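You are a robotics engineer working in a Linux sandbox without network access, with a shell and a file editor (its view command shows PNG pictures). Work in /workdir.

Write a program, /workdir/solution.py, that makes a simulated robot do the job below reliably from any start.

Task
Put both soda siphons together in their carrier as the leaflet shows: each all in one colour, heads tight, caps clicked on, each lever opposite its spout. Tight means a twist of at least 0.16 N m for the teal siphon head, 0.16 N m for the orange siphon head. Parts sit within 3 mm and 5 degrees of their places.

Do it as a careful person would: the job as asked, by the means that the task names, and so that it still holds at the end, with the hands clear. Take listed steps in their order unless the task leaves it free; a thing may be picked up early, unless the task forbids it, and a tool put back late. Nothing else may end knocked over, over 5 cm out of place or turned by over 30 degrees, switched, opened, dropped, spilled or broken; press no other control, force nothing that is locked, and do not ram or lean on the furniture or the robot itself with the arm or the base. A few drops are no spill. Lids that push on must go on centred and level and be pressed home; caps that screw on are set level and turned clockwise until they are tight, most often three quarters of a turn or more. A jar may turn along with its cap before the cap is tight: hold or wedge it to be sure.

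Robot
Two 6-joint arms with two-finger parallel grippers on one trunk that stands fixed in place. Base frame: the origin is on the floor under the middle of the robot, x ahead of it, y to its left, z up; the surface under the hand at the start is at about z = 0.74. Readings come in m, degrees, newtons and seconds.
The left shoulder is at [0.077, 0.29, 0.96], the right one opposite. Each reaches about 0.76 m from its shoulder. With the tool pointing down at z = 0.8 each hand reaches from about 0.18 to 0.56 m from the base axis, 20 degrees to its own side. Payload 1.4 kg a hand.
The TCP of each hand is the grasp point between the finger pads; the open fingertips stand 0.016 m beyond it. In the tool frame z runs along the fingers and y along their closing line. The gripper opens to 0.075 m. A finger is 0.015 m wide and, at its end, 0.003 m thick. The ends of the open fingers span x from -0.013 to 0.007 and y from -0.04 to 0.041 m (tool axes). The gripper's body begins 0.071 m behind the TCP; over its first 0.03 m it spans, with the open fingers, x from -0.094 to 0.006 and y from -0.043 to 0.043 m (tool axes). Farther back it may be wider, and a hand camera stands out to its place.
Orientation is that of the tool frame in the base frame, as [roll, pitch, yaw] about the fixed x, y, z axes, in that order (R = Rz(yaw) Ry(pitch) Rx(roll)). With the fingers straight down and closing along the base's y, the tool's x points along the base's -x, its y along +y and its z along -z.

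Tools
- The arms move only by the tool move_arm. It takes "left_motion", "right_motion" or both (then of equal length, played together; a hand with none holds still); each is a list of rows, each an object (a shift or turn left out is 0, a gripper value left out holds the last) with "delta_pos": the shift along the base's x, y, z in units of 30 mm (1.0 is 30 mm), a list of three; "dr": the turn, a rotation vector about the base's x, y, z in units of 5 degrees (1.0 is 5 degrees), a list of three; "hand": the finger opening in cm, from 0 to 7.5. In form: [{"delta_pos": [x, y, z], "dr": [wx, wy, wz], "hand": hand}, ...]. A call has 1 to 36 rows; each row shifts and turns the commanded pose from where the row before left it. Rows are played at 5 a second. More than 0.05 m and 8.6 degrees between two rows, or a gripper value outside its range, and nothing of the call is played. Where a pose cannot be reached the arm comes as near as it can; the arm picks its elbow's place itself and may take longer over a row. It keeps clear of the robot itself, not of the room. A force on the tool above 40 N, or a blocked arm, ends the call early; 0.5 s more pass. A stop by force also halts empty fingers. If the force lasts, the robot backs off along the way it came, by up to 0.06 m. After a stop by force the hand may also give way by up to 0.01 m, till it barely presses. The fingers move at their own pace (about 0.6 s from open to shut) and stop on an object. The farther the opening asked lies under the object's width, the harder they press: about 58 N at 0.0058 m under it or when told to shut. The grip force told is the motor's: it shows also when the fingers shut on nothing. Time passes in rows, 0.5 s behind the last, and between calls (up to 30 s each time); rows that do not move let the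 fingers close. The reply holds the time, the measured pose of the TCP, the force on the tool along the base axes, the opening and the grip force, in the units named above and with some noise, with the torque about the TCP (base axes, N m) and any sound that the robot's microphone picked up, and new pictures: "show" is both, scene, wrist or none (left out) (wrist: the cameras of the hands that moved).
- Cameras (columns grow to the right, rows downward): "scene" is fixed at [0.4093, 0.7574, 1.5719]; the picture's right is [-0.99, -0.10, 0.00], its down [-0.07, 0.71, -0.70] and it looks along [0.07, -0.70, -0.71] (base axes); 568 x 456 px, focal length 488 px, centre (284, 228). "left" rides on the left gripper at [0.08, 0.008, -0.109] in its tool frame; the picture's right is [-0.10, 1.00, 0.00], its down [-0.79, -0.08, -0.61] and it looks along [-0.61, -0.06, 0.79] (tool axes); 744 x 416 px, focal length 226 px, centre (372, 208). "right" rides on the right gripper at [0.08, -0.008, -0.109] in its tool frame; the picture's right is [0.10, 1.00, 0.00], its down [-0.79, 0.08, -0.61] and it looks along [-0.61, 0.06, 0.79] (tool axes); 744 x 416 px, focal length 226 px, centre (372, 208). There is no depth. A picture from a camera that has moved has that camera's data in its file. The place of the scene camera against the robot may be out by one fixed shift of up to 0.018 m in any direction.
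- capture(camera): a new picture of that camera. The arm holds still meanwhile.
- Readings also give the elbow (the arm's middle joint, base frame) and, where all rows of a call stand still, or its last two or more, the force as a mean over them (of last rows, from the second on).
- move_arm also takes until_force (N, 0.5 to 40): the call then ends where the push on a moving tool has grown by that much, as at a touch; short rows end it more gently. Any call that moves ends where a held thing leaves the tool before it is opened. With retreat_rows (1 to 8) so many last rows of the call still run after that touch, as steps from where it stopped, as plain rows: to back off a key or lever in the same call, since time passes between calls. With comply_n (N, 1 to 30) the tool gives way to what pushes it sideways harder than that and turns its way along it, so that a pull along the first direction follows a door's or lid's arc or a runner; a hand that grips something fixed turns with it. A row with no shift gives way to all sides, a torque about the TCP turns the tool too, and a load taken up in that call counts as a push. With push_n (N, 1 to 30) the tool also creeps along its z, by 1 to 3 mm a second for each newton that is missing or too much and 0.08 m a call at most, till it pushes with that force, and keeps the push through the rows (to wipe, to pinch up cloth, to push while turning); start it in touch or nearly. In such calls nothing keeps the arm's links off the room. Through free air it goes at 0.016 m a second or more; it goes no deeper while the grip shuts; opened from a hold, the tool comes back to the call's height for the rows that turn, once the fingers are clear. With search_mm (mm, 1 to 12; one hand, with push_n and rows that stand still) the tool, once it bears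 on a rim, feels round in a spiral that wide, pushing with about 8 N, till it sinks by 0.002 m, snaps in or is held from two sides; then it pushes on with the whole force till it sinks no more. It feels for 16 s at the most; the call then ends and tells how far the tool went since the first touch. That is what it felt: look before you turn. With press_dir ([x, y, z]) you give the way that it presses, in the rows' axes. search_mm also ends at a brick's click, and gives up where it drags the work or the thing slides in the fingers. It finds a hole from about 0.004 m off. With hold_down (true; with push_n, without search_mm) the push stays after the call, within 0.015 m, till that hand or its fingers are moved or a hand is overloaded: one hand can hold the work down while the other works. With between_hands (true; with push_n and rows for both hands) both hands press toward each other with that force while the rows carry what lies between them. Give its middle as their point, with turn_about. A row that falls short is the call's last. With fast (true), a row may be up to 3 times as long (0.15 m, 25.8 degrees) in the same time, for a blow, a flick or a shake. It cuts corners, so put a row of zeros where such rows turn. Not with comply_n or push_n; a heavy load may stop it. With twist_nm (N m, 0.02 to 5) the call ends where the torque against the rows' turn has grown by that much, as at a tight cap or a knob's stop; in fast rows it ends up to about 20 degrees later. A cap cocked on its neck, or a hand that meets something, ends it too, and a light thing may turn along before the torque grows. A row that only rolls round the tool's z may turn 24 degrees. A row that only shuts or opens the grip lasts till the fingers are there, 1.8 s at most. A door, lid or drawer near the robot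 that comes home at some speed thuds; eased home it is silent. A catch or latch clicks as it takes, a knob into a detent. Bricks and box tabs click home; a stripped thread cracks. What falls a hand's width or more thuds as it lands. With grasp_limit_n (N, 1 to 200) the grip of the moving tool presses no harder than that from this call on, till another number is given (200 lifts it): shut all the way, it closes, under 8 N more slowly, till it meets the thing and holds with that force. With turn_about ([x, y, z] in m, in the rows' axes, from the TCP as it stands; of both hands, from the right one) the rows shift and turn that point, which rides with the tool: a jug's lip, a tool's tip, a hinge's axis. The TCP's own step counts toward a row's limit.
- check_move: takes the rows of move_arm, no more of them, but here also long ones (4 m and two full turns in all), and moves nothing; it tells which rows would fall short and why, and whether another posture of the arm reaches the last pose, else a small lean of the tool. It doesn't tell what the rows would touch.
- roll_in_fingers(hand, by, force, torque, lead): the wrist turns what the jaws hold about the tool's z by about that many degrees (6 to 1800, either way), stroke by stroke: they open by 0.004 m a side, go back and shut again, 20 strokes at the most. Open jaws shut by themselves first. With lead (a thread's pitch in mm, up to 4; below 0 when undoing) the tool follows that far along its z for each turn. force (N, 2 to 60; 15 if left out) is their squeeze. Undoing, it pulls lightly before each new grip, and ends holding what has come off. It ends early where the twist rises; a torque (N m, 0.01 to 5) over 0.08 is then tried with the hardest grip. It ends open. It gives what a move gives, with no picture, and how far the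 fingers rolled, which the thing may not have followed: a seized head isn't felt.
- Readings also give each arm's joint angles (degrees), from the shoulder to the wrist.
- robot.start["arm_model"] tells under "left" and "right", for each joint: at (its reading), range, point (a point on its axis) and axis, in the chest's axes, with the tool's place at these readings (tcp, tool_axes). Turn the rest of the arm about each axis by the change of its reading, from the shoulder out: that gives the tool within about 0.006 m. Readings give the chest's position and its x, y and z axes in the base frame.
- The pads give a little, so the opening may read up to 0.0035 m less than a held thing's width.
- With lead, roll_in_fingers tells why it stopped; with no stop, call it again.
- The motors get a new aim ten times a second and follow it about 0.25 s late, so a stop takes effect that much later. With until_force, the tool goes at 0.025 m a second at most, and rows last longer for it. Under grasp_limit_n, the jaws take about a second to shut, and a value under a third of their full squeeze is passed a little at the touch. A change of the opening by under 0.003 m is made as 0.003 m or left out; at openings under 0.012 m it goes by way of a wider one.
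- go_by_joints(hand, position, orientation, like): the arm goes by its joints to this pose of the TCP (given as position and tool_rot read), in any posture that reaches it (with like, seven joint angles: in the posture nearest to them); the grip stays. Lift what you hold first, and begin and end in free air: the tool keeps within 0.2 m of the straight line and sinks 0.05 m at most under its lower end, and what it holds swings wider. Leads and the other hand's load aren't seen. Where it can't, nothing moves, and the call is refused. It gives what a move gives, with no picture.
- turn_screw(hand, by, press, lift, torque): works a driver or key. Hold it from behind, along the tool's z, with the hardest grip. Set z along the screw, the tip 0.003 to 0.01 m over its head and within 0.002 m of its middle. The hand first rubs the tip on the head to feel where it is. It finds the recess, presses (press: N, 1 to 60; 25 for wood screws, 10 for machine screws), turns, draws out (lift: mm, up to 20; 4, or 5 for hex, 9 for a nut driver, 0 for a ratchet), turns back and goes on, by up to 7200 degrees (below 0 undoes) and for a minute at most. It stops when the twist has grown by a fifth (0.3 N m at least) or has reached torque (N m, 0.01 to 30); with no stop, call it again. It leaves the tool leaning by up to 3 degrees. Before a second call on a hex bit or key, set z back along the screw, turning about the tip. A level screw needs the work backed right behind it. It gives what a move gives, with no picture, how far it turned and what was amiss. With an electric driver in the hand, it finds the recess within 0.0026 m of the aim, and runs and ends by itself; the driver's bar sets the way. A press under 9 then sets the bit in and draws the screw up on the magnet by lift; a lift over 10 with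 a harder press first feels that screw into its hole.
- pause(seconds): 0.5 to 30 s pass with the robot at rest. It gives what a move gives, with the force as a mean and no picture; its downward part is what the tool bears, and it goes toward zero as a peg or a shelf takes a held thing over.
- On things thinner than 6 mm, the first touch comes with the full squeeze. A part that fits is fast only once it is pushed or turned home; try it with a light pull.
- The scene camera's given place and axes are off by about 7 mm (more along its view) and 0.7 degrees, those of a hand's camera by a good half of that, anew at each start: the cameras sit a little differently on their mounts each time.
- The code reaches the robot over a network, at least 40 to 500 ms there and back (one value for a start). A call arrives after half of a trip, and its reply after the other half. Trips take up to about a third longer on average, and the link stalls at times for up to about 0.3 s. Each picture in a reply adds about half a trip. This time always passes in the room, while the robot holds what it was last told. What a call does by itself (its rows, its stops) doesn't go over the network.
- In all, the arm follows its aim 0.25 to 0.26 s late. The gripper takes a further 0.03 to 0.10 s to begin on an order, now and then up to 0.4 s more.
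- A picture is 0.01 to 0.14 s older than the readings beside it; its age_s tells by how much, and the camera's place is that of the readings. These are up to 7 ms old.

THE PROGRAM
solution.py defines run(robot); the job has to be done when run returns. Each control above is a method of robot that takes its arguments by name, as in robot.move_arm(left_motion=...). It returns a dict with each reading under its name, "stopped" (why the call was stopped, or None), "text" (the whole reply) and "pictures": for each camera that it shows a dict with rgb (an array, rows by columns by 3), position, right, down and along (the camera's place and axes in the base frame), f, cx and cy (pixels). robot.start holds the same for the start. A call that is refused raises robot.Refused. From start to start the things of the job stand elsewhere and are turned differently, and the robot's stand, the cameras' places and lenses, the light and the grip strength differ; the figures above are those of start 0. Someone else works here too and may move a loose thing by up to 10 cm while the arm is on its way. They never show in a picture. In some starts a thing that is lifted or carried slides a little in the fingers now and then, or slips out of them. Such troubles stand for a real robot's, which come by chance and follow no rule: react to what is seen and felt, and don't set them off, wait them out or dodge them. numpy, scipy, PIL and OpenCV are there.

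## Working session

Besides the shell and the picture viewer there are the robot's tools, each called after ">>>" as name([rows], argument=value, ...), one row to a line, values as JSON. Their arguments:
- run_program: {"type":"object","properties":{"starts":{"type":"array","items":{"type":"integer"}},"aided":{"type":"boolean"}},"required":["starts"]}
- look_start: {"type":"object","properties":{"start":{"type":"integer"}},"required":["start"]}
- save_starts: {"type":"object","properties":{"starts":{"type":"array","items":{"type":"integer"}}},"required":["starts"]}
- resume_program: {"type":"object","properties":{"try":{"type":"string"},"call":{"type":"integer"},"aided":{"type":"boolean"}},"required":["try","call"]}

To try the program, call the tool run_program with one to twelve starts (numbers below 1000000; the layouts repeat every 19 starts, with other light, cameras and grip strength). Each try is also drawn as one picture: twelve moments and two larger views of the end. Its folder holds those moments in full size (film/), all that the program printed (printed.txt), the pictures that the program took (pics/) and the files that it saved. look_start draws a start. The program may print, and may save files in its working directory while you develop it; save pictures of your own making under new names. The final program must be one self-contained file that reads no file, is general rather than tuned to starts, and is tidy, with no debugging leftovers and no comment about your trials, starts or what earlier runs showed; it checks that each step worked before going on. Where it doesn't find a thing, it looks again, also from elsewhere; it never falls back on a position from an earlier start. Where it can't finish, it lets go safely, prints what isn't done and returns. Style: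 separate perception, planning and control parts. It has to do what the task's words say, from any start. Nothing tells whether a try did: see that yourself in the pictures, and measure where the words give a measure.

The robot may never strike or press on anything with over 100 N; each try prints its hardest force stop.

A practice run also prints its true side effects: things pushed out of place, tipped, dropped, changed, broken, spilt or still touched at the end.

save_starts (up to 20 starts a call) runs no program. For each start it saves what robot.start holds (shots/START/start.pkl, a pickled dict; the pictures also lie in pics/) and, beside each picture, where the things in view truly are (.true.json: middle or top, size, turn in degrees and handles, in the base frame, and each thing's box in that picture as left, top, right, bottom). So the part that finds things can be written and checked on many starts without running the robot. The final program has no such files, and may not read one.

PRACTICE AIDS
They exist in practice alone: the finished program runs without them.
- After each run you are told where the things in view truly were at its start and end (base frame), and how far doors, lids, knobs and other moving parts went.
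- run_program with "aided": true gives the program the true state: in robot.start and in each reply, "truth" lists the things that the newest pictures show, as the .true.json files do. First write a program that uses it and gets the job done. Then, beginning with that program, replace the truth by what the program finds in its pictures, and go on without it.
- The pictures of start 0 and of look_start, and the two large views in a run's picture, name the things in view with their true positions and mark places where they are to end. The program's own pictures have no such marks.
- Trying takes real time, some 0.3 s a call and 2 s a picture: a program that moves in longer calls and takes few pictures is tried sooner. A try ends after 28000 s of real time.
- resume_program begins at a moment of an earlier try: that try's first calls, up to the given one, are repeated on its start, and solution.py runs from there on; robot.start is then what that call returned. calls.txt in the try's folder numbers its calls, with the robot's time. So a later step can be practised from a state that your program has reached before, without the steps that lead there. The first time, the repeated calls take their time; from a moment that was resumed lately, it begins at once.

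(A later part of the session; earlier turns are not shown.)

```bash
cd /workdir && cat src/control.py src/job.py
```

```text
# ======================================================================================
# Control: one arm
# ======================================================================================

class Setback(Exception):
    """Something didn't go as planned; the step may be tried anew."""


def eased(rows):
    """Fractions of a way, row by row: speeding up over three rows, and slowing down over the last three."""
    middles = np.arange(rows) + 0.5
    speeds = np.minimum(np.minimum(middles, rows - middles), 3)
    return np.cumsum(speeds) / speeds.sum()


def row_lengths(postures):
    """How many rows of the longest kind each step between these postures would fill."""
    tools = forward(np.array(postures))
    steps = mismatch(tools[:-1], tools[1:])
    return np.maximum(norm(steps[:, :3], axis=1) / 0.046, norm(steps[:, 3:], axis=1) / (8 * DEG))


class Arm:
    """Drives an arm joint by joint. Each joint is a spring with dry friction, so its command has to lead it."""
    STIFFNESS = np.array([80, 80, 80, 10, 10, 10.0])
    FRICTION = np.array([0.4, 1.3, 1.1, 1.0, 0.7, 0.6]) * DEG
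    BREAKAWAY, PULSE_GAIN = np.array([0.8, 2.1, 1.2, 1.15, 0.95, 0.75]) * DEG, 2.2
    SUBSETS = np.array(list(itertools.product((0, 1), repeat=6)))[1:]

    def __init__(self, robot, world, hand):
        self.robot, self.world, self.hand = robot, world, hand
        self.leads, self.kicks = np.outer((1, -1), self.FRICTION), np.outer((1, -1), self.BREAKAWAY)
        self.command, self.heard, self.burden, self.shut = hand.reading.copy(), '', 0.0, False
        self.clear_height = 0.0  # straight below this, the hand is down among things

    def yielding(self, force, reading=None):
        """How far the joints' commands must lie off for the tool to exert a force."""
        frames = self.hand.frames(self.hand.reading if reading is None else reading)
        return joint_twists(frames, frames[6, :3, 3])[:3].T @ force / self.STIFFNESS

    @property
    def slack(self):
        """The commands' offset at which no joint creeps."""
        return self.leads.mean(0) + self.yielding(self.burden * UP)

    def call(self, method, path=None, **arguments):
        try:
            reply = method(**arguments)
        except self.robot.Refused as refusal:
            raise Setback(f'a move of the {self.hand.name} was refused: {refusal}') from refusal
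        self.hand.follow(reply, path)
        self.world.other(self.hand).follow(reply)
        self.heard += ''.join(line for line in reply['text'].split('\n') if line.startswith('heard'))
        return reply

    def wait(self, seconds):
        return self.call(self.robot.pause, seconds=seconds)

    def reset_command(self):
        """Makes the robot's own command the pose at which the hand is; after a stop it isn't known."""
        reply, side = self.wait(0.5), self.hand.side
        self.command = self.hand.joints_in(reply)
        self.call(self.robot.go_by_joints, hand=side, position=reply[f'{side}_position'], orientation=reply[f'{side}_tool_rot'],
                  like=reply[f'{side}_joint angles'])

    def play(self, rows, path=None, **options):
        reply = self.call(self.robot.move_arm, path, **{f'{self.hand.side}_motion': rows}, **options)
        if reply['stopped']:
            self.reset_command()
            raise Setback(reply['stopped'])
        return reply

    def send(self, commands, path, gap=None):
        """Plays joint commands as rows, split up where a row would be too long."""
        stations = [self.command]
        for command, length in zip(commands, row_lengths([self.command, *commands])):
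            stations += list(np.linspace(stations[-1], command, 2 + int(length))[1:])
        for first in range(0, len(stations) - 1, 36):
            own = np.array(stations[first:first + 37])
            steps = mismatch(forward(own[:-1]), forward(own[1:])) / six(0.03, 5 * DEG)
            rows = [{'delta_pos': step[:3].tolist(), 'dr': step[3:].tolist()} for step in steps]
            if gap is not None:
                rows[0]['hand'], self.shut = float(np.clip(100 * gap, 0, 7.5)), False
            reply = self.play(rows, path)
            self.command = own[-1]
        return reply

    def leading(self, path):
        """The commands that draw the joints along a path, the way each one turns at last, and how far."""
        if not np.isfinite(path).all():
            raise Setback(f"the {self.hand.name} can't reach there")
        start, centre = self.hand.reading, self.slack
        moving = np.ptp(np.vstack([start, path]), axis=0) > 0.3 * DEG
        commands, way, turned_at = [], np.zeros(6), start
        for k, q in enumerate(path):
            ahead = path[min(k + 2, len(path) - 1)] - (path[k - 1] if k else start)
            new_way = np.where(moving & (abs(ahead) > 0.1 * DEG), np.sign(ahead), way)
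            kick, turned_at = 1 + 0.3 * (new_way != way), np.where(new_way != way, q, turned_at)
            way = new_way
            commands.append(np.where(moving, q, start) + centre + way * kick * (self.leads[0] - self.leads[1]) / 2)
        return np.array(commands), way, abs(path[-1] - turned_at)

    def run(self, path, gap=None, free=True):
        """Follows joint readings row by row. In free air, what is left of the way corrects the leads."""
        commands, way, last_stretch = self.leading(path)
        self.send([*commands, commands[-1], commands[-1], np.where(way != 0, path[-1], self.hand.reading) + self.slack], path, gap)
        miss = path[-1] - self.hand.reading
        if free and abs(miss).max() > 4 * DEG:
            self.reset_command()
            raise Setback(f"the {self.hand.name} didn't get there")
        if free:
            self.leads += 0.4 * miss.clip(-DEG, DEG) * (last_stretch > 2 * DEG) * (way == np.array([[1], [-1]]))

    def bear_down(self, path, pushes):
        """Follows joint readings while pushing down by so much in each row. Returns the torque about z at their end.

        The robot stops an arm that lags too far behind its command, sooner in a call's last row.
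        """
        gives = np.array([self.yielding(-UP, q) for q in path])
        lags = np.array([row_lengths([q, q + give])[0] for q, give in zip(path, gives)])
        pushes = np.minimum(pushes, np.append(np.full(len(path) - 1, 4.3), 2.0) / lags)
        reply = self.send(self.leading(path)[0] + gives * pushes[:, None], path)
        self.send([self.hand.reading + self.slack], [self.hand.reading])
        return reply[f'{self.hand.side}_wrist_torque'][2]

    def press(self, force):
        """Pushes down with about that force for a moment."""
        pushes = force * np.array([0.3, 0.6, 0.85, 1, 1, 1, 0.6, 0.25])
        self.bear_down(np.tile(self.hand.reading, (len(pushes), 1)), pushes)

    def follow_route(self, route, gap=None):
        path, self.clear_height = [self.hand.reading], 0.0
        for q in route:
            rows = 3 + int(max(10 * row_lengths(np.linspace(path[-1], q, 9)).max(), span(path[-1], q) / 0.04))
            path += list(path[-1] + np.outer(eased(rows), q - path[-1]))
        self.run(np.array(path[1:]), gap)

    def glide(self, tool, step=0.012, **options):
        """Moves the tool along a straight line, by about `step` in each row."""
        way = mismatch(self.hand.T, tool)
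        rows = 2 + int(max(norm(way[:3]), 0.15 * norm(way[3:])) / step)
        self.run(self.hand.readings_for(between(self.hand.T, tool, eased(rows))), **options)

    def pulse(self, turns):
        """Turns joints by about so much with one short kick, and learns how hard they need to be kicked."""
        start, ways = self.hand.reading, np.sign(turns) == np.array([[1], [-1]])
        kick = (self.kicks * ways).sum(0) + self.PULSE_GAIN * turns
        self.send([start + self.slack + kick, start + self.slack + turns], [start + turns])
        miss = turns - (self.hand.reading - start)
        self.kicks += ways * np.clip(0.8 * miss, -0.25 * DEG, 0.25 * DEG)
        self.kicks = np.outer((1, -1), self.BREAKAWAY) * np.clip(abs(self.kicks) / self.BREAKAWAY, 0.4, 1.8)

    def error(self, tool, point, tolerance, axes=np.eye(3)):
        """What is left of the way to `tool` at a point that rides with it, and the joints' effects, in tolerances."""
        T = self.hand.T
        weights = block_diag(axes.T, axes.T) / tolerance[:, None]
        miss = mismatch(pose(point), tool @ inverse(T) @ pose(point))
        return weights @ miss, weights @ joint_twists(self.hand.frames(self.hand.reading), point)

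    def trim(self, tool, tolerance, point=None, axes=np.eye(3), pulses=12):
        """Nudges the tool to within a tolerance of a pose, each time with those joints that promise most."""
        held = np.zeros(3) if point is None else carry(inverse(self.hand.T), point)
        for _ in range(pulses):
            miss, J = self.error(tool, carry(self.hand.T, held), tolerance, axes)
            if abs(miss).max() < 1:
                return True
            effects, options = (J * J).sum(0), []
            for used in self.SUBSETS:
                turns = np.linalg.solve((J * used).T @ (J * used) + np.diag(0.1 * effects), (J * used).T @ miss)
                left = miss - J @ turns
                options.append((left @ left + effects @ (0.1 * turns ** 2 + used * (0.07 * DEG) ** 2), turns))
            turns = min(options, key=lambda option: option[0])[1]
            if span(turns, 0) > 0.014:
                self.glide(tool)
            else:
                self.pulse(turns)
        return abs(self.error(tool, carry(self.hand.T, held), tolerance, axes)[0]).max() < 1

    def fingers(self, gap, force=None):
        """Opens the fingers to a gap, or shuts them with a force."""
        self.shut = force is not None
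        self.play([{'hand': float(np.clip(100 * gap, 0, 7.5))}], **({'grasp_limit_n': force} if self.shut else {}))
# ======================================================================================
# Control: looking about and moving things
# ======================================================================================

# Tool poses of the left hand that overlook the table from a safe height: x, y, bearing, tilt, roll.
LOOKOUTS = [(0.37, 0.12, -30, 10, -15), (0.48, 0.14, 0, 30, 20), (0.48, 0.42, -5, 30, -20), (0.35, 0.42, 30, 8, 25)]
# For each kind of part: the grip's force and its weight in N, and how high it is lifted.
HANDLING = {'bottle': (40, 1.0, 0.06), 'seal': (1.5, 0, 0.04), 'tube': (20, 0, 0.075), 'head': (40, 0.4, 0.045),
            'pin': (25, 0.2, 0.04), 'cap': (25, 0.1, 0.04)}
IN_GRIP = six((MM, 0.15 * MM, MM), (0.5 * DEG, 2 * DEG, 0.5 * DEG))


class Worker:
    """Both arms and all cameras, working on the estimate of the world."""

    def __init__(self, robot):
        self.robot, self.world = robot, World(robot.start)
        self.arms = {hand: Arm(robot, self.world, hand) for hand in self.world.hands.values()}
        self.random = np.random.default_rng(0)

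    # ---- Looking

    def look(self, name, picture=None, with_fingers=False):
        world = self.world
        view = world.view_of(name, picture or self.robot.capture(camera=name)['pictures'][name])
        if with_fingers:
            world.fit(view, world.hands[name].fingers)
        sightings = world.track(view)
        world.remember(view)
        return sightings

    def find(self, things, views, near=None):
        """Seeks in the latest views those of the things that aren't known."""
        world = self.world
        finder, new = Finder(world, world.views[-views:]), []
        for thing in (thing for thing in things if not thing.found):
            T, agreement = finder.best_pose(thing, near)
            if agreement > (0.15 if thing.kind == 'pin' else 0.25):
                spread = six((6 * MM, 6 * MM, 0), (0, 0, 8 * DEG)) + (thing.kind == 'head') * six(0.2 * MM, 2 * DEG)
                thing.reset(finder.with_spin(thing, T), spread, Thing.SLIDES, camera=finder.views[-1].camera)
                new.append(thing)
        if world.stand in new:
            for tube, sign in zip(world.tubes, (1, -1)):
                if not tube.found and not tube.upset:
                    tube.reset(world.stand.T @ shift(sign * STAND_HOLE, 0, STAND_FLOOR), six((0.3 * MM, 0.3 * MM, 0), (DEG, DEG, 0)),
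                               Thing.FIXED, world.stand)
                    new.append(tube)
        for view in finder.views if new else []:
            world.fit(view, new)

    def tour(self, hand, wanted, scatter=0.0):
        """Looks over the hand's half of the table, seeking the wanted things in each picture."""
        sign = 1 if hand.side == 'left' else -1
        for k, lookout in enumerate(LOOKOUTS[::sign]):
            x, y, bearing, tilt, roll = self.random.normal(lookout, scatter * np.array([0.03, 0.06, 15, 6, 15]))
            tool = tool_pose((x, sign * y, 0.99 + 0.03 * scatter), sign * bearing * DEG, tilt * DEG, sign * roll * DEG)
            empty = self.world.load_of(hand) is None
            if self.travel(hand, hand.readings_for(tool), (0.075, 0.03)[k % 2] if empty else None, needed=False):
                self.look(hand.side, with_fingers=empty and not scatter)
                self.find(wanted, 3)
        self.park(hand)

    def survey(self):
        """Finds the big things first and learns the arms' errors from them, then finds the small ones."""
        world, pictures = self.world, self.robot.start['pictures']
        big = [world.carrier, *world.bottles, world.stand]
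        self.look('scene', pictures['scene'])
        self.find(big, 1)
        for side in world.hands:
            self.look(side, pictures[side], with_fingers=True)
        self.find(big, 3)
        for hand in world.hands.values():
            self.tour(hand, big)
        self.look('scene')
        world.leaflet.reset(Finder(world, world.views).leaflet_pose(), np.zeros(6), Thing.SLIDES)
        self.find([thing for thing in world.things if thing.kind != 'tube'], World.MEMORY)

    def search(self, thing):
        """Seeks a thing that isn't known or isn't where it was: first around its last place, then all over the table."""
        world, last = self.world, thing.middle if thing.found or thing.upset else None
        thing.found = False
        for name in world.cameras:
            self.look(name)
        self.find([thing], 3)
        for hand in () if last is None else sorted(self.arms, key=lambda hand: norm(last - hand.foot.T[:3, 3])):
            if not thing.found and self.watch(hand, np.array([[*last[:2], TABLE + 0.05]]), nearest=0.28, jitter=0.7):
                self.look(hand.side)
                self.find([thing], 3)
        for hand in [*self.arms] * 2:
            if not thing.found:
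                self.tour(hand, [thing], scatter=1.0)
                self.find([thing], 6)
        if not thing.found:
            raise Setback(f'the {thing.name} is nowhere to be seen')

    # ---- Moving through free air

    def travel(self, hand, goal, gap=None, needed=True, then=()):
        """Takes a hand to a posture; the other one makes way for that, and for the postures that come then."""
        world, other = self.world, self.world.other(hand)
        widest = max(hand.gap, gap or 0)
        if np.isfinite(strain(goal)) and (needed or clearance(hand, goal[None], widest, obstacles_for(world, hand))[0] > 0.015):
            for making_way in (False, True):
                if making_way:
                    self.park(other)
                postures = np.vstack([goal, *then])
                if making_way or min(clearance(hand, postures, widest, other.bodies()) - clearance(hand, postures, widest, [])) > -0.01:
                    route = find_route(world, hand, goal, widest)
                    if route is not None:
                        self.arms[hand].follow_route(route, gap)
                        return True
        if needed:
            raise Setback(f'the {hand.name} finds no free way')
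        return False

    def park(self, hand):
        goal = PARKED + np.eye(6)[0] * PARKED_YAW[hand.side]
        route = find_route(self.world, hand, goal, hand.gap) if span(hand.reading, goal) > 0.03 else None
        if route is not None:
            self.arms[hand].follow_route(route)

    def watch(self, hand, points, **wishes):
        """Takes a hand's camera to where it sees the points."""
        goal = find_viewpoint(self.world, hand, points, **wishes)
        route = None if goal is None else find_route(self.world, hand, goal, hand.gap)
        if route is not None and span(hand.reading, goal) > 0.02:
            self.arms[hand].follow_route(route)
        return route is not None

    def hover(self, leg, gap=None):
        hand = leg.hand
        self.travel(hand, hand.readings_for(shift(z=leg.rise) @ leg.tool), gap, then=[hand.readings_for(leg.tool)])

    def rise(self, hand, height, **options):
        self.arms[hand].glide(shift(z=height) @ hand.T, **options)

    # ---- Taking and letting go

    def check_sight(self, hand, *things):
        """Looks with a hand's camera, and makes sure that the things are still where they are believed."""
        load = self.world.load_of(hand)
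        if load is not None:
            load.loosen(0.3 * IN_GRIP, pose(hand.T[:3, 3], hand.T[:3, :3]))
        self.look(hand.side)
        for thing in things:
            if thing.missed:
                raise Setback(f"the {thing.name} isn't where it was")

    def take(self, part, leg):
        hand, arm = leg.hand, self.arms[leg.hand]
        grasp = inverse(part.T) @ leg.tool
        self.hover(leg, leg.width + OPENING)
        part.loosen(part.play)
        self.check_sight(hand, part)
        if norm(mismatch(leg.tool, part.T @ grasp)[:3]) > 0.012:
            raise Setback(f'the {part.name} has shifted')
        arm.trim(shift(z=leg.rise) @ part.T @ grasp, six((3 * MM, 3 * MM, 10 * MM), 4 * DEG))
        arm.glide(shift(z=4 * MM) @ part.T @ grasp)
        self.check_sight(hand, part)
        arm.trim(part.T @ grasp, six(MM, 2 * DEG))
        self.grip(hand, part, leg.width)
        self.rise(hand, leg.rise)
        self.check_sight(hand, part)

    def grip(self, hand, part, width):
        """Shuts the fingers, which centre the part and square it up."""
        force, weight, _ = HANDLING[part.kind]
        self.arms[hand].fingers(0, force)
        if not -5 * MM < hand.gap - width < 2 * MM:
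            part.loosen(4 * part.play)
            self.arms[hand].fingers(width + OPENING)
            raise Setback(f'the fingers missed the {part.name}')
        held = inverse(hand.T) @ part.T
        nearest = held[:3, 3] - (held[:3, 3] @ held[:3, 2]) * held[:3, 2]
        squaring = np.cross(held[:3, 2], held[:3, 2] * (1, 0, 1))
        held = shift(y=-nearest[1]) @ about(nearest, displacement(six(0, squaring))) @ held
        part.reset(hand.T @ held, np.zeros(6), Thing.LOOSE, hand)
        part.loosen(IN_GRIP, hand.T)
        part.loosen(six(0, (0, 0, 4 * DEG)), part.T)
        self.arms[hand].burden = weight

    def release(self, hand, part, support, play, opening=OPENING):
        self.arms[hand].burden = 0.0
        part.attach(support, play)
        self.arms[hand].fingers(hand.gap + opening)

    def set_down(self, part, leg):
        hand, arm = leg.hand, self.arms[leg.hand]
        self.hover(leg)
        self.check_sight(hand, part)
        arm.glide(shift(z=7 * MM) @ leg.place @ inverse(part.T) @ hand.T)
        self.check_sight(hand, part)
        arm.trim(shift(z=MM) @ leg.place @ inverse(part.T) @ hand.T, six((5 * MM, 5 * MM, 1.2 * MM), (1.5 * DEG, 1.5 * DEG, 4 * DEG)), part.middle)
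        landing = pose((part.middle - carry(leg.place, part.shape.middle)) * (1, 1, 0)) @ leg.place
        self.release(hand, part, None, Thing.SLIDES)
        part.reset(landing, 2 * Thing.SLIDES + (part.kind == 'head') * six(0.2 * MM, DEG), Thing.SLIDES)
        self.rise(hand, leg.rise)
        self.check_sight(hand, part)

    def bring(self, part, goals, rise):
        """Gets hold of a part so that it can go to one of the goals, and hovers with it over that one."""
        for _ in range(9):
            leg = next_leg(self.world, part, goals(), (HANDLING[part.kind][2], rise))
            if leg is None:
                break
            if part.parent not in self.arms:
                self.take(part, leg)
            elif leg.at_goal:
                self.hover(leg)
                return leg
            else:
                self.set_down(part, leg)
        raise Setback(f'there is no way to bring the {part.name} to its place')


# ======================================================================================
# The job
# ======================================================================================

class Joint:
    """How a part sits on its base: where, how deep in, and how nearly it must be aimed."""

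    def __init__(self, part, base, place, depth, aim):
        self.part, self.base, self.place, self.depth, self.aim = part, base, place, depth * MM, aim * MM

    def goals(self):
        return self.base.T @ self.place @ turn('z', SPINS[:1 if self.part.kind == 'cap' else None])

    def seat(self):
        """The part's pose once it is home; all but caps may keep the turn that they have."""
        T = self.base.T @ self.place
        spin = 0 if self.part.kind == 'cap' else heading((inverse(T) @ self.part.T)[:2, 0])
        return T @ turn('z', spin)

    def offset(self):
        """Where the part is, seen from its seat."""
        return mismatch(np.eye(4), inverse(self.seat()) @ self.part.T)


class Assembler(Worker):
    """Puts the parts together."""

    def joints(self):
        world = self.world
        seals, tubes, pins = (sorted(pair, key=lambda part: -part.T[1, 3]) for pair in (world.seals, world.tubes, world.pins))
        return ([Joint(bottle, world.carrier, shift(0, y, POCKET_FLOOR), 33, 0.8) for bottle, y in zip(world.bottles, (POCKET_Y, -POCKET_Y))]
                + [Joint(*pair, shift(z=0.148), 7, 0.3) for pair in zip(seals, world.bottles)]
                + [Joint(*pair, shift(z=0.033), 130, 0.35) for pair in zip(tubes, world.bottles)]
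                + [Joint(*pair, shift(z=0.138), 33, 0.35) for pair in zip(world.heads, world.bottles)]
                + [Joint(*pair, shift(z=0.0335), 22.5, 0.3) for pair in zip(pins, world.heads)]
                + [Joint(*pair, shift(z=0.0463), 9.5, 0.3) for pair in zip(world.caps, world.heads)])

    def look_at_joint(self, hand, joint, watched):
        self.check_sight(hand, joint.part, joint.base)
        if watched:
            self.look(self.world.other(hand).side)

    def call_observer(self, hand, joint):
        """Brings the other hand's camera to see the joint from the side."""
        seat, eye = joint.seat(), hand.camera.T[:3, 3]
        points = carry(seat, np.outer([0.004, 0.008, 0.012], UP) + joint.depth * UP)
        seated = hand.readings_for(seat @ inverse(joint.part.T) @ hand.T)
        return self.watch(self.world.other(hand), points, across=unit((points[0] - eye) * (1, 1, 0)),
                          also_clear=hand.bodies(seated) if np.isfinite(seated).all() else (), through=[joint.part])

    def enter(self, hand, joint, watched):
        """Aims the part at its hole along the arc that the shoulder alone will give, then lowers it along that arc."""
        arm, part = self.arms[hand], joint.part
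        for looks in itertools.count():
            entry = joint.seat() @ shift(z=joint.depth)
            frames = hand.frames(hand.reading)
            arc = joint_twists(frames, entry[:3, 3])[:3, 1]
            start = pose(-unit(arc) * 3.5 * MM) @ entry @ inverse(part.T) @ hand.T
            tolerance, axes = six((joint.aim, joint.aim, 1.5 * MM), (1.2 * DEG, 1.2 * DEG, 2 * DEG)), along(np.zeros(3), arc)[:3, :3]
            if looks > 4 or looks and abs(arm.error(start, part.T[:3, 3], tolerance, axes)[0]).max() < 1.3:
                break
            arm.trim(start, tolerance, part.T[:3, 3], axes, pulses=16)
            self.look_at_joint(hand, joint, watched)
        goal = max(joint.depth - 0.006, 0.002)
        for _ in range(8):
            left = joint.offset()[2] - goal
            if left < 0.7 * MM:
                return True
            before = joint.offset()[2]
            arm.pulse(np.eye(6)[1] * min(left, 0.003) / norm(arc))
        return False

    def insert(self, joint):
        part = joint.part
        hand = self.bring(part, joint.goals, joint.depth + 0.025).hand
        arm = self.arms[hand]
        joint.base.loosen(joint.base.play)
        self.check_sight(hand, part, joint.base)
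        watched = self.call_observer(hand, joint)
        arm.glide(joint.seat() @ shift(z=joint.depth + 0.008) @ inverse(part.T) @ hand.T)
        self.look_at_joint(hand, joint, watched)
        entered = self.enter(hand, joint, watched)
        self.look_at_joint(hand, joint, watched)
        if not entered:
            raise Setback(f"the {part.name} doesn't go in")
        arm.glide(joint.seat() @ inverse(part.T) @ hand.T, step=0.005, free=False)
        self.look_at_joint(hand, joint, watched)
        self.release(hand, part, joint.base, Thing.LOOSE)
        part.loosen(Thing.LOOSE)
        self.rise(hand, 0.045)
        self.look_at_joint(hand, joint, watched)


def run(robot):
    assembler = Assembler(robot)
    assembler.survey()
    for joint in assembler.joints():
        assembler.insert(joint)
```

```bash
cd /workdir && cat src/debug.py t7.py t16.py dev.py v.py g.py
```

```text
# ---- development only
import pickle, time, traceback, sys, os, json
np.set_printoptions(precision=2, suppress=True, linewidth=200)
DEV = json.load(open('/workdir/dev.json'))
class Log:
    f = open('log.txt', 'w', buffering=1); data = open('log.pkl', 'wb'); calls = 0; clock = 0; depth = 0; worker = None; looks = 0
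def note(*a): print(f'{Log.calls:4d} {Log.clock:6.1f} ' + '  ' * Log.depth + ' '.join(str(x) for x in a), file=Log.f)
def record(*a): pickle.dump((Log.calls, *a), Log.data); Log.data.flush()
def mmdeg(v): return np.array2string(np.asarray(v) / six(MM, DEG), precision=1, floatmode='fixed')
def snapshot(k):
    w = k.world; frames = [w.cameras['scene'], *w.things, *w.hands.values()]
    return dict(x=w.belief.x.copy(), P=w.belief.P.copy(), balances=w.balances,
                things=[dict(local=t.local, parent=None if t.parent is None else frames.index(t.parent), found=t.found, missed=t.missed, upset=t.upset, play=t.play) for t in w.things],
                cams={n: c.local for n, c in w.cameras.items()},
                hands={s: dict(reading=h.reading, causes=h.causes, gap=h.gap, last_way=h.last_way) for s, h in w.hands.items()},
                arms={h.side: {n: np.copy(v) if isinstance(v, np.ndarray) else v for n, v in a.__dict__.items() if n not in ('robot', 'world', 'hand')} for h, a in k.arms.items()})
def restore(k, s):
    w = k.world; frames = [w.cameras['scene'], *w.things, *w.hands.values()]
    w.belief.x, w.belief.P, w.balances = s['x'].copy(), s['P'].copy(), s['balances']
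    for t, d in zip(w.things, s['things']):
        t.__dict__.update(d); t.parent = None if d['parent'] is None else frames[d['parent']]
    for n, c in w.cameras.items(): c.local = s['cams'][n]
    for n, h in w.hands.items():
        h.__dict__.update(s['hands'][n]); k.arms[h].__dict__.update(s['arms'][n])
def records(run):
    f = open(f'/workdir/runs/{run}/log.pkl', 'rb')
    while True:
        try: yield pickle.load(f)
        except Exception: return
class Spy:
    def __init__(s, robot): s.robot, s.start, s.Refused, s.truth = robot, robot.start, robot.Refused, None
    def __getattr__(s, name):
        def call(**k):
            out = getattr(s.robot, name)(**k)
            Log.calls += 1; Log.clock = out.get('clock', Log.clock); s.truth = out.get('truth', s.truth)
            extra = [l for l in out['text'].split('\n') if l and not l.startswith(('left_', 'right_', 'chest', 'clock', 'left joints', 'right joints', 'stops so far'))]
            extra = [l for l in extra if not l.startswith('truth')]
            if extra and name != 'capture': note('  TEXT', extra)
            record('call', name, k, {n: v for n, v in out.items() if n != 'pictures'})
            return out
        return call
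def traced(cls, name, say=lambda *a, **k: '', after=None):
    f = getattr(cls, name)
    def g(*a, **k):
        s = say(*a, **k)
        if s is not None: note(name, s)
        Log.depth += s is not None
        try: r = f(*a, **k)
        except Setback as e:
            if not hasattr(e, 'told'): e.told = 1; note('SETBACK', e)
            raise
        finally: Log.depth -= s is not None
        if after: after(r, *a, **k)
        return r
    setattr(cls, name, g)
def legsay(k, part, leg): return f'{part.name} {leg.hand.side} lean {math.degrees(math.acos(-leg.grasp[2, 2])):.0f} at {leg.place[:3, 3]} q {np.round(leg.hand.readings_for(leg.tool) / DEG)}'
_view_of = World.view_of
def view_of(w, name, picture):
    v = _view_of(w, name, picture); v.picture = picture; return v
World.view_of = view_of
_track = World.track
def track(w, view):
    before = snapshot(Log.worker); c0 = view.camera.T; T0 = {t: inverse(c0) @ t.T for t in w.known()}
    r = _track(w, view)
    record('look', view.name, before, w.belief.x.copy(), {**view.picture, 'rgb': cv2.imencode('.png', view.picture['rgb'])[1]})
    c1 = view.camera.T
    jump = lambda t: norm(carry(T0[t], t.shape.middle) - carry(inverse(c1), t.middle)) / MM
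    note('look', view.name, 'cam', '%.1fmm %.2fdeg' % (norm(c1[:3, 3] - c0[:3, 3]) / MM, norm(rotation_vector(c1 @ inverse(c0))) / DEG),
         ' '.join(f'{t.colour[0]}{t.kind}:{s.length:.0f}/{10 * min(s.coloured, .94):.0f}{10 * min(s.edged, .94):.0f}' + (f'^{jump(t):.1f}' if jump(t) > 1 else '') for t, s in r.items() if s.length > 25),
         *[f'MISSED:{t.name}' for t in w.known() if t.missed])
    return r
World.track = track
_run, _pulse = Arm.run, Arm.pulse
def run_(a, path, *x, **k):
    q0 = a.hand.reading; leads = a.leads.copy(); _run(a, path, *x, **k)
    record('run', a.hand.side, q0, path, a.hand.reading, leads, a.burden)
    note('run', a.hand.side, len(path), 'rows miss', np.round((a.hand.reading - path[-1]) / DEG, 1), mmdeg(mismatch(forward(path[-1]), forward(a.hand.reading))))
def pulse_(a, turns):
    q0 = a.hand.reading; kicks = a.kicks.copy(); _pulse(a, turns)
    record('pulse', a.hand.side, q0, turns, a.hand.reading, kicks, a.leads.copy(), a.burden)
    if DEV.get('pulses'): note('pulse', turns / DEG, '->', (a.hand.reading - q0) / DEG)
Arm.run, Arm.pulse = run_, pulse_
_trim = Arm.trim
def trim_(a, tool, tolerance, point=None, axes=np.eye(3), **k):
    n = Log.calls; held = np.zeros(3) if point is None else carry(inverse(a.hand.T), point)
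    e = lambda: mmdeg(a.error(tool, carry(a.hand.T, held), tolerance, axes)[0] * tolerance)
    e0 = e(); r = _trim(a, tool, tolerance, point, axes, **k); note('trim', Log.calls - n, 'calls', e0, '->', e(), r); return r
Arm.trim = trim_
traced(Arm, 'fingers', lambda *a, **k: None, lambda r, a, *x, **k: note('fingers', x, f'{a.hand.gap / MM:.1f}'))
traced(Worker, 'take', legsay); traced(Worker, 'set_down', legsay)
traced(Worker, 'search', lambda k, t: t.name); traced(Worker, 'park', lambda k, h: h.side); traced(Worker, 'survey')
traced(Worker, 'watch', lambda k, h, *a, **kw: h.side, lambda r, k, h, p, **kw: note('watching', r, 'from', (h.camera.T[:3, 3] - p.mean(0)) / MM))
traced(Finder, 'best_pose', lambda *a: None, lambda r, f, t, *a: note('find', t.name, f'{r[1]:.2f}', None if r[0] is None else r[0][:3, 3]))
traced(Assembler, 'look_at_joint', lambda *a: None, lambda r, k, h, j, *a: note('OFFSET', mmdeg(j.offset()), '+-', mmdeg(j.part.doubt(j.base, j.part.T[:3, 3]))))
traced(Assembler, 'enter', lambda *a: '', lambda r, k, h, j, *a: note('entered', r, mmdeg(j.offset())))
def step_say(k, j, *a):
    record('step', j.part.name, k.world.things.index(j.part), snapshot(k)); print(Log.calls, j.part.name, end='; ')
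    if j.part.kind == DEV.get('stop'): raise SystemExit
    return 'STEP ' + j.part.name
traced(Assembler, 'insert', step_say)
_init = Worker.__init__
def init_(k, robot):
    Log.worker = k; _init(k, robot)
Worker.__init__ = init_
def resumed(robot):
    """The assembler as it was at that call of that run."""
    name, call = DEV['resume'].split(':'); call = int(call); start = snap = None
    for r in records(name):
        if r[1] == 'start': start = r[2]
        if r[0] <= call and r[1] in ('look', 'step', 'mark'): snap = r[3] if r[1] == 'look' else r[-1]; at = r[0]
    now, robot.start = robot.start, start; record('start', start)
    k = Assembler(robot); restore(k, snap); Log.calls, Log.clock = call, now['clock']; robot.truth = now.get('truth')
    note('RESUMED', name, call, 'snapshot of', at, [np.round((h.joints_in(now) - h.reading) / DEG, 1) for h in k.arms])
    return k
def mark(k, label=''): note('MARK', label); record('mark', label, snapshot(k))
def truth(k, *names):
    for t in k.robot.truth or []:
        if any(n in t['name'] for n in names): note('TRUTH', t['name'], t['centre'], 'yaw', t['yaw'], 'tilt', t['tilt'], t['foot_top_z'], {n: v for n, v in t.items() if n not in ('name', 'centre', 'yaw', 'tilt', 'foot_top_z', 'size')})
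_main = run
def run(robot):
    t0 = time.time(); robot = Spy(robot)
    try:
        if DEV.get('resume'): k = resumed(robot)
        else: record('start', robot.start); k = None
        if DEV.get('script'): exec(open('/workdir/' + DEV['script']).read(), globals()); script(k or Assembler(robot))
        else: _main(robot)
    except SystemExit: pass
    except Exception:
        s = traceback.format_exc(); note(s); print(s[-200:])
    print(f'\n{Log.calls} calls, {Log.clock:.0f} s, real {time.time() - t0:.0f} s, cpu {time.process_time():.0f} s, {__import__("resource").getrusage(0).ru_maxrss // 1024} MB')
exec(open('/workdir/dev.py').read())
SEAT={'seal':(.148,.035),'tube':(.033,.155),'head':(.154,.05),'pin':(.181,.045),'cap':(.1913,.05)}
for k in map(int,sys.argv[1:]):
    st=pickle.load(open(f'shots/{k}/start.pkl','rb'));t0=time.time()
    TR={}
    for n in('scene','left','right'):
        for t in json.load(open(f'shots/{k}/pics/000_{n}.true.json'))['things']: TR[t['name'],tuple(t['centre'])]=t
    w=World(st);seed(w,TR.values())
    if not w.leaflet.found:
        V=[w.view_of(n,st['pictures'][n]) for n in w.cameras]
        for v in V: w.remember(v)
        w.leaflet.reset(Finder(w,V).leaflet_pose(),np.zeros(6),Thing.SLIDES)
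    out=[]
    bodies=[(b.shape,w.carrier.T@shift(0,y,POCKET_FLOOR),0) for b,y in zip(w.bottles,(POCKET_Y,-POCKET_Y))]
    out+=[f'HEMMED:{p.name}' for p in w.heads+w.caps+w.pins+w.seals if p.found and hemmed_in(w,p,bodies)]
    for group in (w.bottles,w.seals,w.tubes,w.heads,w.pins,w.caps):
        if group[0].kind in('seal','tube','pin'): group.sort(key=lambda t:-t.T[1,3])
        for i,part in enumerate(group):
            B=w.carrier.T@shift(0,POCKET_Y*(1-2*i),POCKET_FLOOR)
            h,rise=SEAT.get(part.kind,(0,.063))
            G=B@shift(z=h)@turn('z',math.pi)
            goals=G[None] if part.kind=='cap' else G@turn('z',SPINS)
            def fin():
                if part.kind=='head':
                    part.reset(G@shift(z=-0.009),np.zeros(6),Thing.SLIDES);s=find_sweep(w,part)
                    out.append('NOSWEEP!!' if s is None else f'[{s.hand.side[0]}{s.first/DEG:.0f},{s.last/DEG:.0f}]')
                else: part.reset(G,np.zeros(6),Thing.SLIDES)
            if not part.found: out.append(f'{part.kind}?');fin();continue
            rises=({'tube':.075,'bottle':.06}.get(part.kind,.045),rise)
            t1=time.time()
            T=Transfer(w,part,goals,rises)
            if T.easiest_take()==math.inf: out.append(f'{part.kind}:NOTAKE!!');fin();continue
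            leg=T.best_leg()
            if leg is None or T.total>6: T=Transfer(w,part,goals,rises,table_poses(w,part));leg=T.best_leg()
            if leg is None: out.append(f'{part.kind}:NONE!!');fin();continue
            legs=[T.leg(e) for e in T.chain]
            out.append(f'{part.kind}:'+''.join(l.hand.side[0].upper()+f'{math.degrees(math.acos(-l.grasp[2,2])):.0f}' for l in legs[::2])+f'({T.total:.1f}'+(f',{time.time()-t1:.0f}s)' if time.time()-t1>2 else ')'))
            fin()
    print(k,f'{time.time()-t0:.0f}s',f'{__import__("resource").getrusage(0).ru_maxrss // 1024}MB',' '.join(out),flush=True)
exec(open('/workdir/dev.py').read())
SEAT={'seal':(.148,.035),'tube':(.033,.155),'head':(.145,.05),'pin':(.181,.045),'cap':(.1913,.05)}
def load(k):
    st=pickle.load(open(f'shots/{k}/start.pkl','rb'));TR={}
    for n in('scene','left','right'):
        for t in json.load(open(f'shots/{k}/pics/000_{n}.true.json'))['things']: TR[t['name'],tuple(t['centre'])]=t
    w=World(st);seed(w,TR.values())
    if not w.leaflet.found:
        V=[w.view_of(n,st['pictures'][n]) for n in w.cameras]
        for v in V: w.remember(v)
        w.leaflet.reset(Finder(w,V).leaflet_pose(),np.zeros(6),Thing.SLIDES)
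    return w
def upto(k,kind,idx):
    w=load(k)
    for group in (w.bottles,w.seals,w.tubes,w.heads,w.pins,w.caps):
        if group[0].kind in('seal','tube','pin'): group.sort(key=lambda t:-t.T[1,3])
        for i,part in enumerate(group):
            B=w.carrier.T@shift(0,POCKET_Y*(1-2*i),POCKET_FLOOR);h,rise=SEAT.get(part.kind,(0,.063));G=B@shift(z=h)@turn('z',math.pi)
            if (part.kind,i)==(kind,idx): return w,part,(G[None] if part.kind=='cap' else G@turn('z',SPINS)),rise
            part.reset(G,np.zeros(6),Thing.SLIDES)
def why(T,station,n=6):
    w=T.world;E=np.nonzero(T.station==station)[0];print('  station',station,len(E),'edges');res=[]
    for e in E[np.argsort(T.cost[E])][:150]:
        leg=T.leg(e);R=leg.hand.readings_for(shift(z=np.linspace(0.004,leg.rise,4))@leg.tool)
        c={t.name:clearance(leg.hand,R,leg.width+OPENING,[(t.shape,t.T,0.01 if t is w.leaflet else 0)]).min() for t in w.known() if t is not T.part}
        c['room']=clearance(leg.hand,R,leg.width+OPENING,[]).min()-1e-6;c['self']=clearance(leg.hand,R,leg.width+OPENING,[(T.part.shape,leg.place,-0.003)]).min()
        m=min(c,key=c.get);res.append((c[m],m,leg))
    for c,m,leg in sorted(res,key=lambda r:-r[0])[:n]: print(f'    {c/MM:.1f} {m}',leg.hand.side,f'lean {math.degrees(math.acos(-leg.grasp[2,2])):.0f} tilt {angle_between(leg.tool[:3,2],-UP)/DEG:.0f} bearing {heading(leg.tool[:2,2])/DEG:.0f}',np.round(leg.hand.readings_for(leg.tool)/DEG))
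if __name__=='__main__':
  for k,kind,i,s in ((3,'cap',1,1),(10,'cap',0,1),(3,'head',1,0),(13,'head',1,0),(14,'cap',1,0),(5,'cap',0,0),(8,'head',1,0),(18,'pin',0,0)):
    w,part,goals,rise=upto(k,kind,i)
    print(k,part.name,np.round(part.middle,3),'axis',part.T[:3,2],'x',part.T[:3,0],'carrier',w.carrier.T[:2,3],'leaflet',w.leaflet.T[:2,3],heading(w.leaflet.T[:2,0])/DEG)
    why(Transfer(w,part,goals,(0.045,rise)),s,4)
import pickle,sys,json,os,time,glob
for _n in 'geometry shapes parts view world find plan control job'.split():
    exec(compile(open(f'/workdir/src/{_n}.py').read(),f'/workdir/src/{_n}.py','exec'))
_s=open('/workdir/src/debug.py').read()
exec(_s[_s.index('def mmdeg'):_s.index('class Spy')])
from PIL import Image,ImageDraw
np.set_printoptions(precision=2,suppress=True,linewidth=170)
def draw(view,items,sc=2,crop=None,rot=True,block=(),label=None,count=400):
    im=Image.fromarray(np.clip(view.rgb,0,255).astype(np.uint8))
    l,t,r,b=[int(v) for v in (crop if crop is not None else (0,0,*view.size))]
    im=im.crop((l,t,r,b)).resize((int((r-l)*sc),int((b-t)*sc)),Image.BICUBIC);d=ImageDraw.Draw(im)
    os_=[Outline(view,s,T,count=count) for s,T in items]
    if os_: drop_hidden(view,os_,[(s,T,0) for s,T in list(items)+list(block)])
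    for o in os_:
        for u,rim in zip(o.pixels,o.rim):
            x,y=(u+0.5-[l,t])*sc
            d.rectangle((x-.5,y-.5,x+.5,y+.5),fill=(0,255,0) if rim else (0,120,255))
    im=im.rotate(180) if rot else im
    if label is not None: ImageDraw.Draw(im).text((3,3),str(label),fill=(255,255,0))
    return im
def grid(ims,cols,fn='/workdir/v/a.png'):
    w=max(i.width for i in ims);h=max(i.height for i in ims)
    M=Image.new('RGB',(w*cols,h*((len(ims)+cols-1)//cols)))
    for k,i in enumerate(ims): M.paste(i,(k%cols*w,k//cols*h))
    M.save(fn)
def around(view,X,r):
    u,z=view.project(np.array(X));k=r*view.f/z
    return (u[0]-k,u[1]-k,u[0]+k,u[1]+k),k
def loadpic(png):
    j=json.load(open(png[:-4]+'.json'));j['rgb']=np.array(Image.open(png).convert('RGB'));return j
def truth_poses(tr):
    out=[]
    for t in tr:
        n=t['name'].split();kind=n[-1];col=n[0] if n[0] in('teal','orange') else None
        c=np.array(t['centre']);yaw=t['yaw']*DEG
        if kind=='leaflet': T=pose([c[0],c[1],TABLE])@turn('z',yaw+math.pi/2)@shift(x=-0.0965)
        elif kind=='carrier': T=pose([c[0],c[1],TABLE])@turn('z',yaw+math.pi/2)
        elif kind=='cap': T=pose([c[0],c[1],TABLE])@turn('z',yaw-math.pi/2)@shift(x=0.015)
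        elif kind=='head': T=pose(c)@turn('z',yaw-math.pi/2)@turn('y',math.pi/2)@turn('z',70*DEG)@shift(-0.0155,0,-0.028)
        else: T=pose([c[0],c[1],t['foot_top_z'][0]])@turn('z',yaw)
        out.append((kind,col,T))
    return out
def seed(w,tr,sig=1.0):
    for kind,col,T in truth_poses(tr):
        t=next(t for t in w.things if t.kind==kind and not t.found and col in(None,t.colour))
        t.reset(T,Thing.SLIDES*sig*(6 if kind in('head','cap') else 1),Thing.SLIDES)
def show(w,v,sc=1,crop=None,label=None,marks=True):
    v.T=v.camera.T
    return draw(v,[(t.shape,t.T) for t in w.known()] if marks else [],sc,crop,v.name!='scene',[(s,T) for s,T,m in w.robot_bodies(v)],label)
def zoom(w,v,X,r,size=400,label=None,marks=True):
    v.T=v.camera.T;c,k=around(v,X,r);c=[int(x) for x in c];c[2]=c[0]+int(2*k);c[3]=c[1]+int(2*k)
    return show(w,v,size/int(2*k),c,label,marks)
class Stub:
    Refused=ValueError
    def __init__(s,start): s.start=start
class Run:
    """looks: call -> (name, snapshot before, x after, file)"""
    def __init__(s,run):
        run=sorted(glob.glob(f'/workdir/runs/{run}*'))[0].split('/')[-1]
        s.name=run;s.R=list(records(run));s.k=Worker(Stub(s.R[0][2]));s.w=s.k.world
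        s.looks=[r for r in s.R if r[1]=='look']
        s.calls={r[0]:r for r in s.R if r[1]=='call'}
    def at(s,call,after=True,name=None):
        r=[r for r in s.looks if r[0]<=call and name in(None,r[2])][-1]
        restore(s.k,r[3])
        if after: s.w.belief.x=r[4].copy()
        p=dict(r[5]);p['rgb']=cv2.imdecode(p['rgb'],1)
        v=s.w.view_of(r[2],p);v.call=r[0];return v
    def thing(s,name,i=0): return [t for t in s.w.things if name in t.name][i]
"""v.py run scale cols call[b] ...   whole pictures;  v.py run z:thing[:i]:radius_mm[:dz] cols call..  zoom"""
exec(open('/workdir/dev.py').read())
r=Run(sys.argv[1]);ims=[]
for c in sys.argv[4:]:
    v=r.at(int(c.rstrip('bn')),'b' not in c);m='n' not in c
    if sys.argv[2][0]=='z':
        _,name,i,rad,dz,size=(sys.argv[2].split(':')+['0','400'][len(sys.argv[2].split(':'))-4:])
        t=r.thing(name.replace('_',' '),int(i));ims.append(zoom(r.w,v,carry(t.T,t.shape.middle*[0,0,1]+[0,0,float(dz)*MM]),float(rad)*MM,int(size),f'{v.call} {v.name}',m))
    else: ims.append(show(r.w,v,float(sys.argv[2]),None,f'{v.call} {v.name}',m))
grid(ims,int(sys.argv[3]))
"""g.py run first last key...  readings of calls"""
import sys,pickle,glob
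run=sorted(glob.glob(f'/workdir/runs/{sys.argv[1]}*'))[0];f=open(run+'/log.pkl','rb')
while True:
    try: r=pickle.load(f)
    except Exception: break
    if r[1]=='call' and int(sys.argv[2])<=r[0]<=int(sys.argv[3]):
        print(r[0],r[2],r[4].get('clock'),*[f'{k}={r[4].get(k)}' for k in sys.argv[4:]])
```

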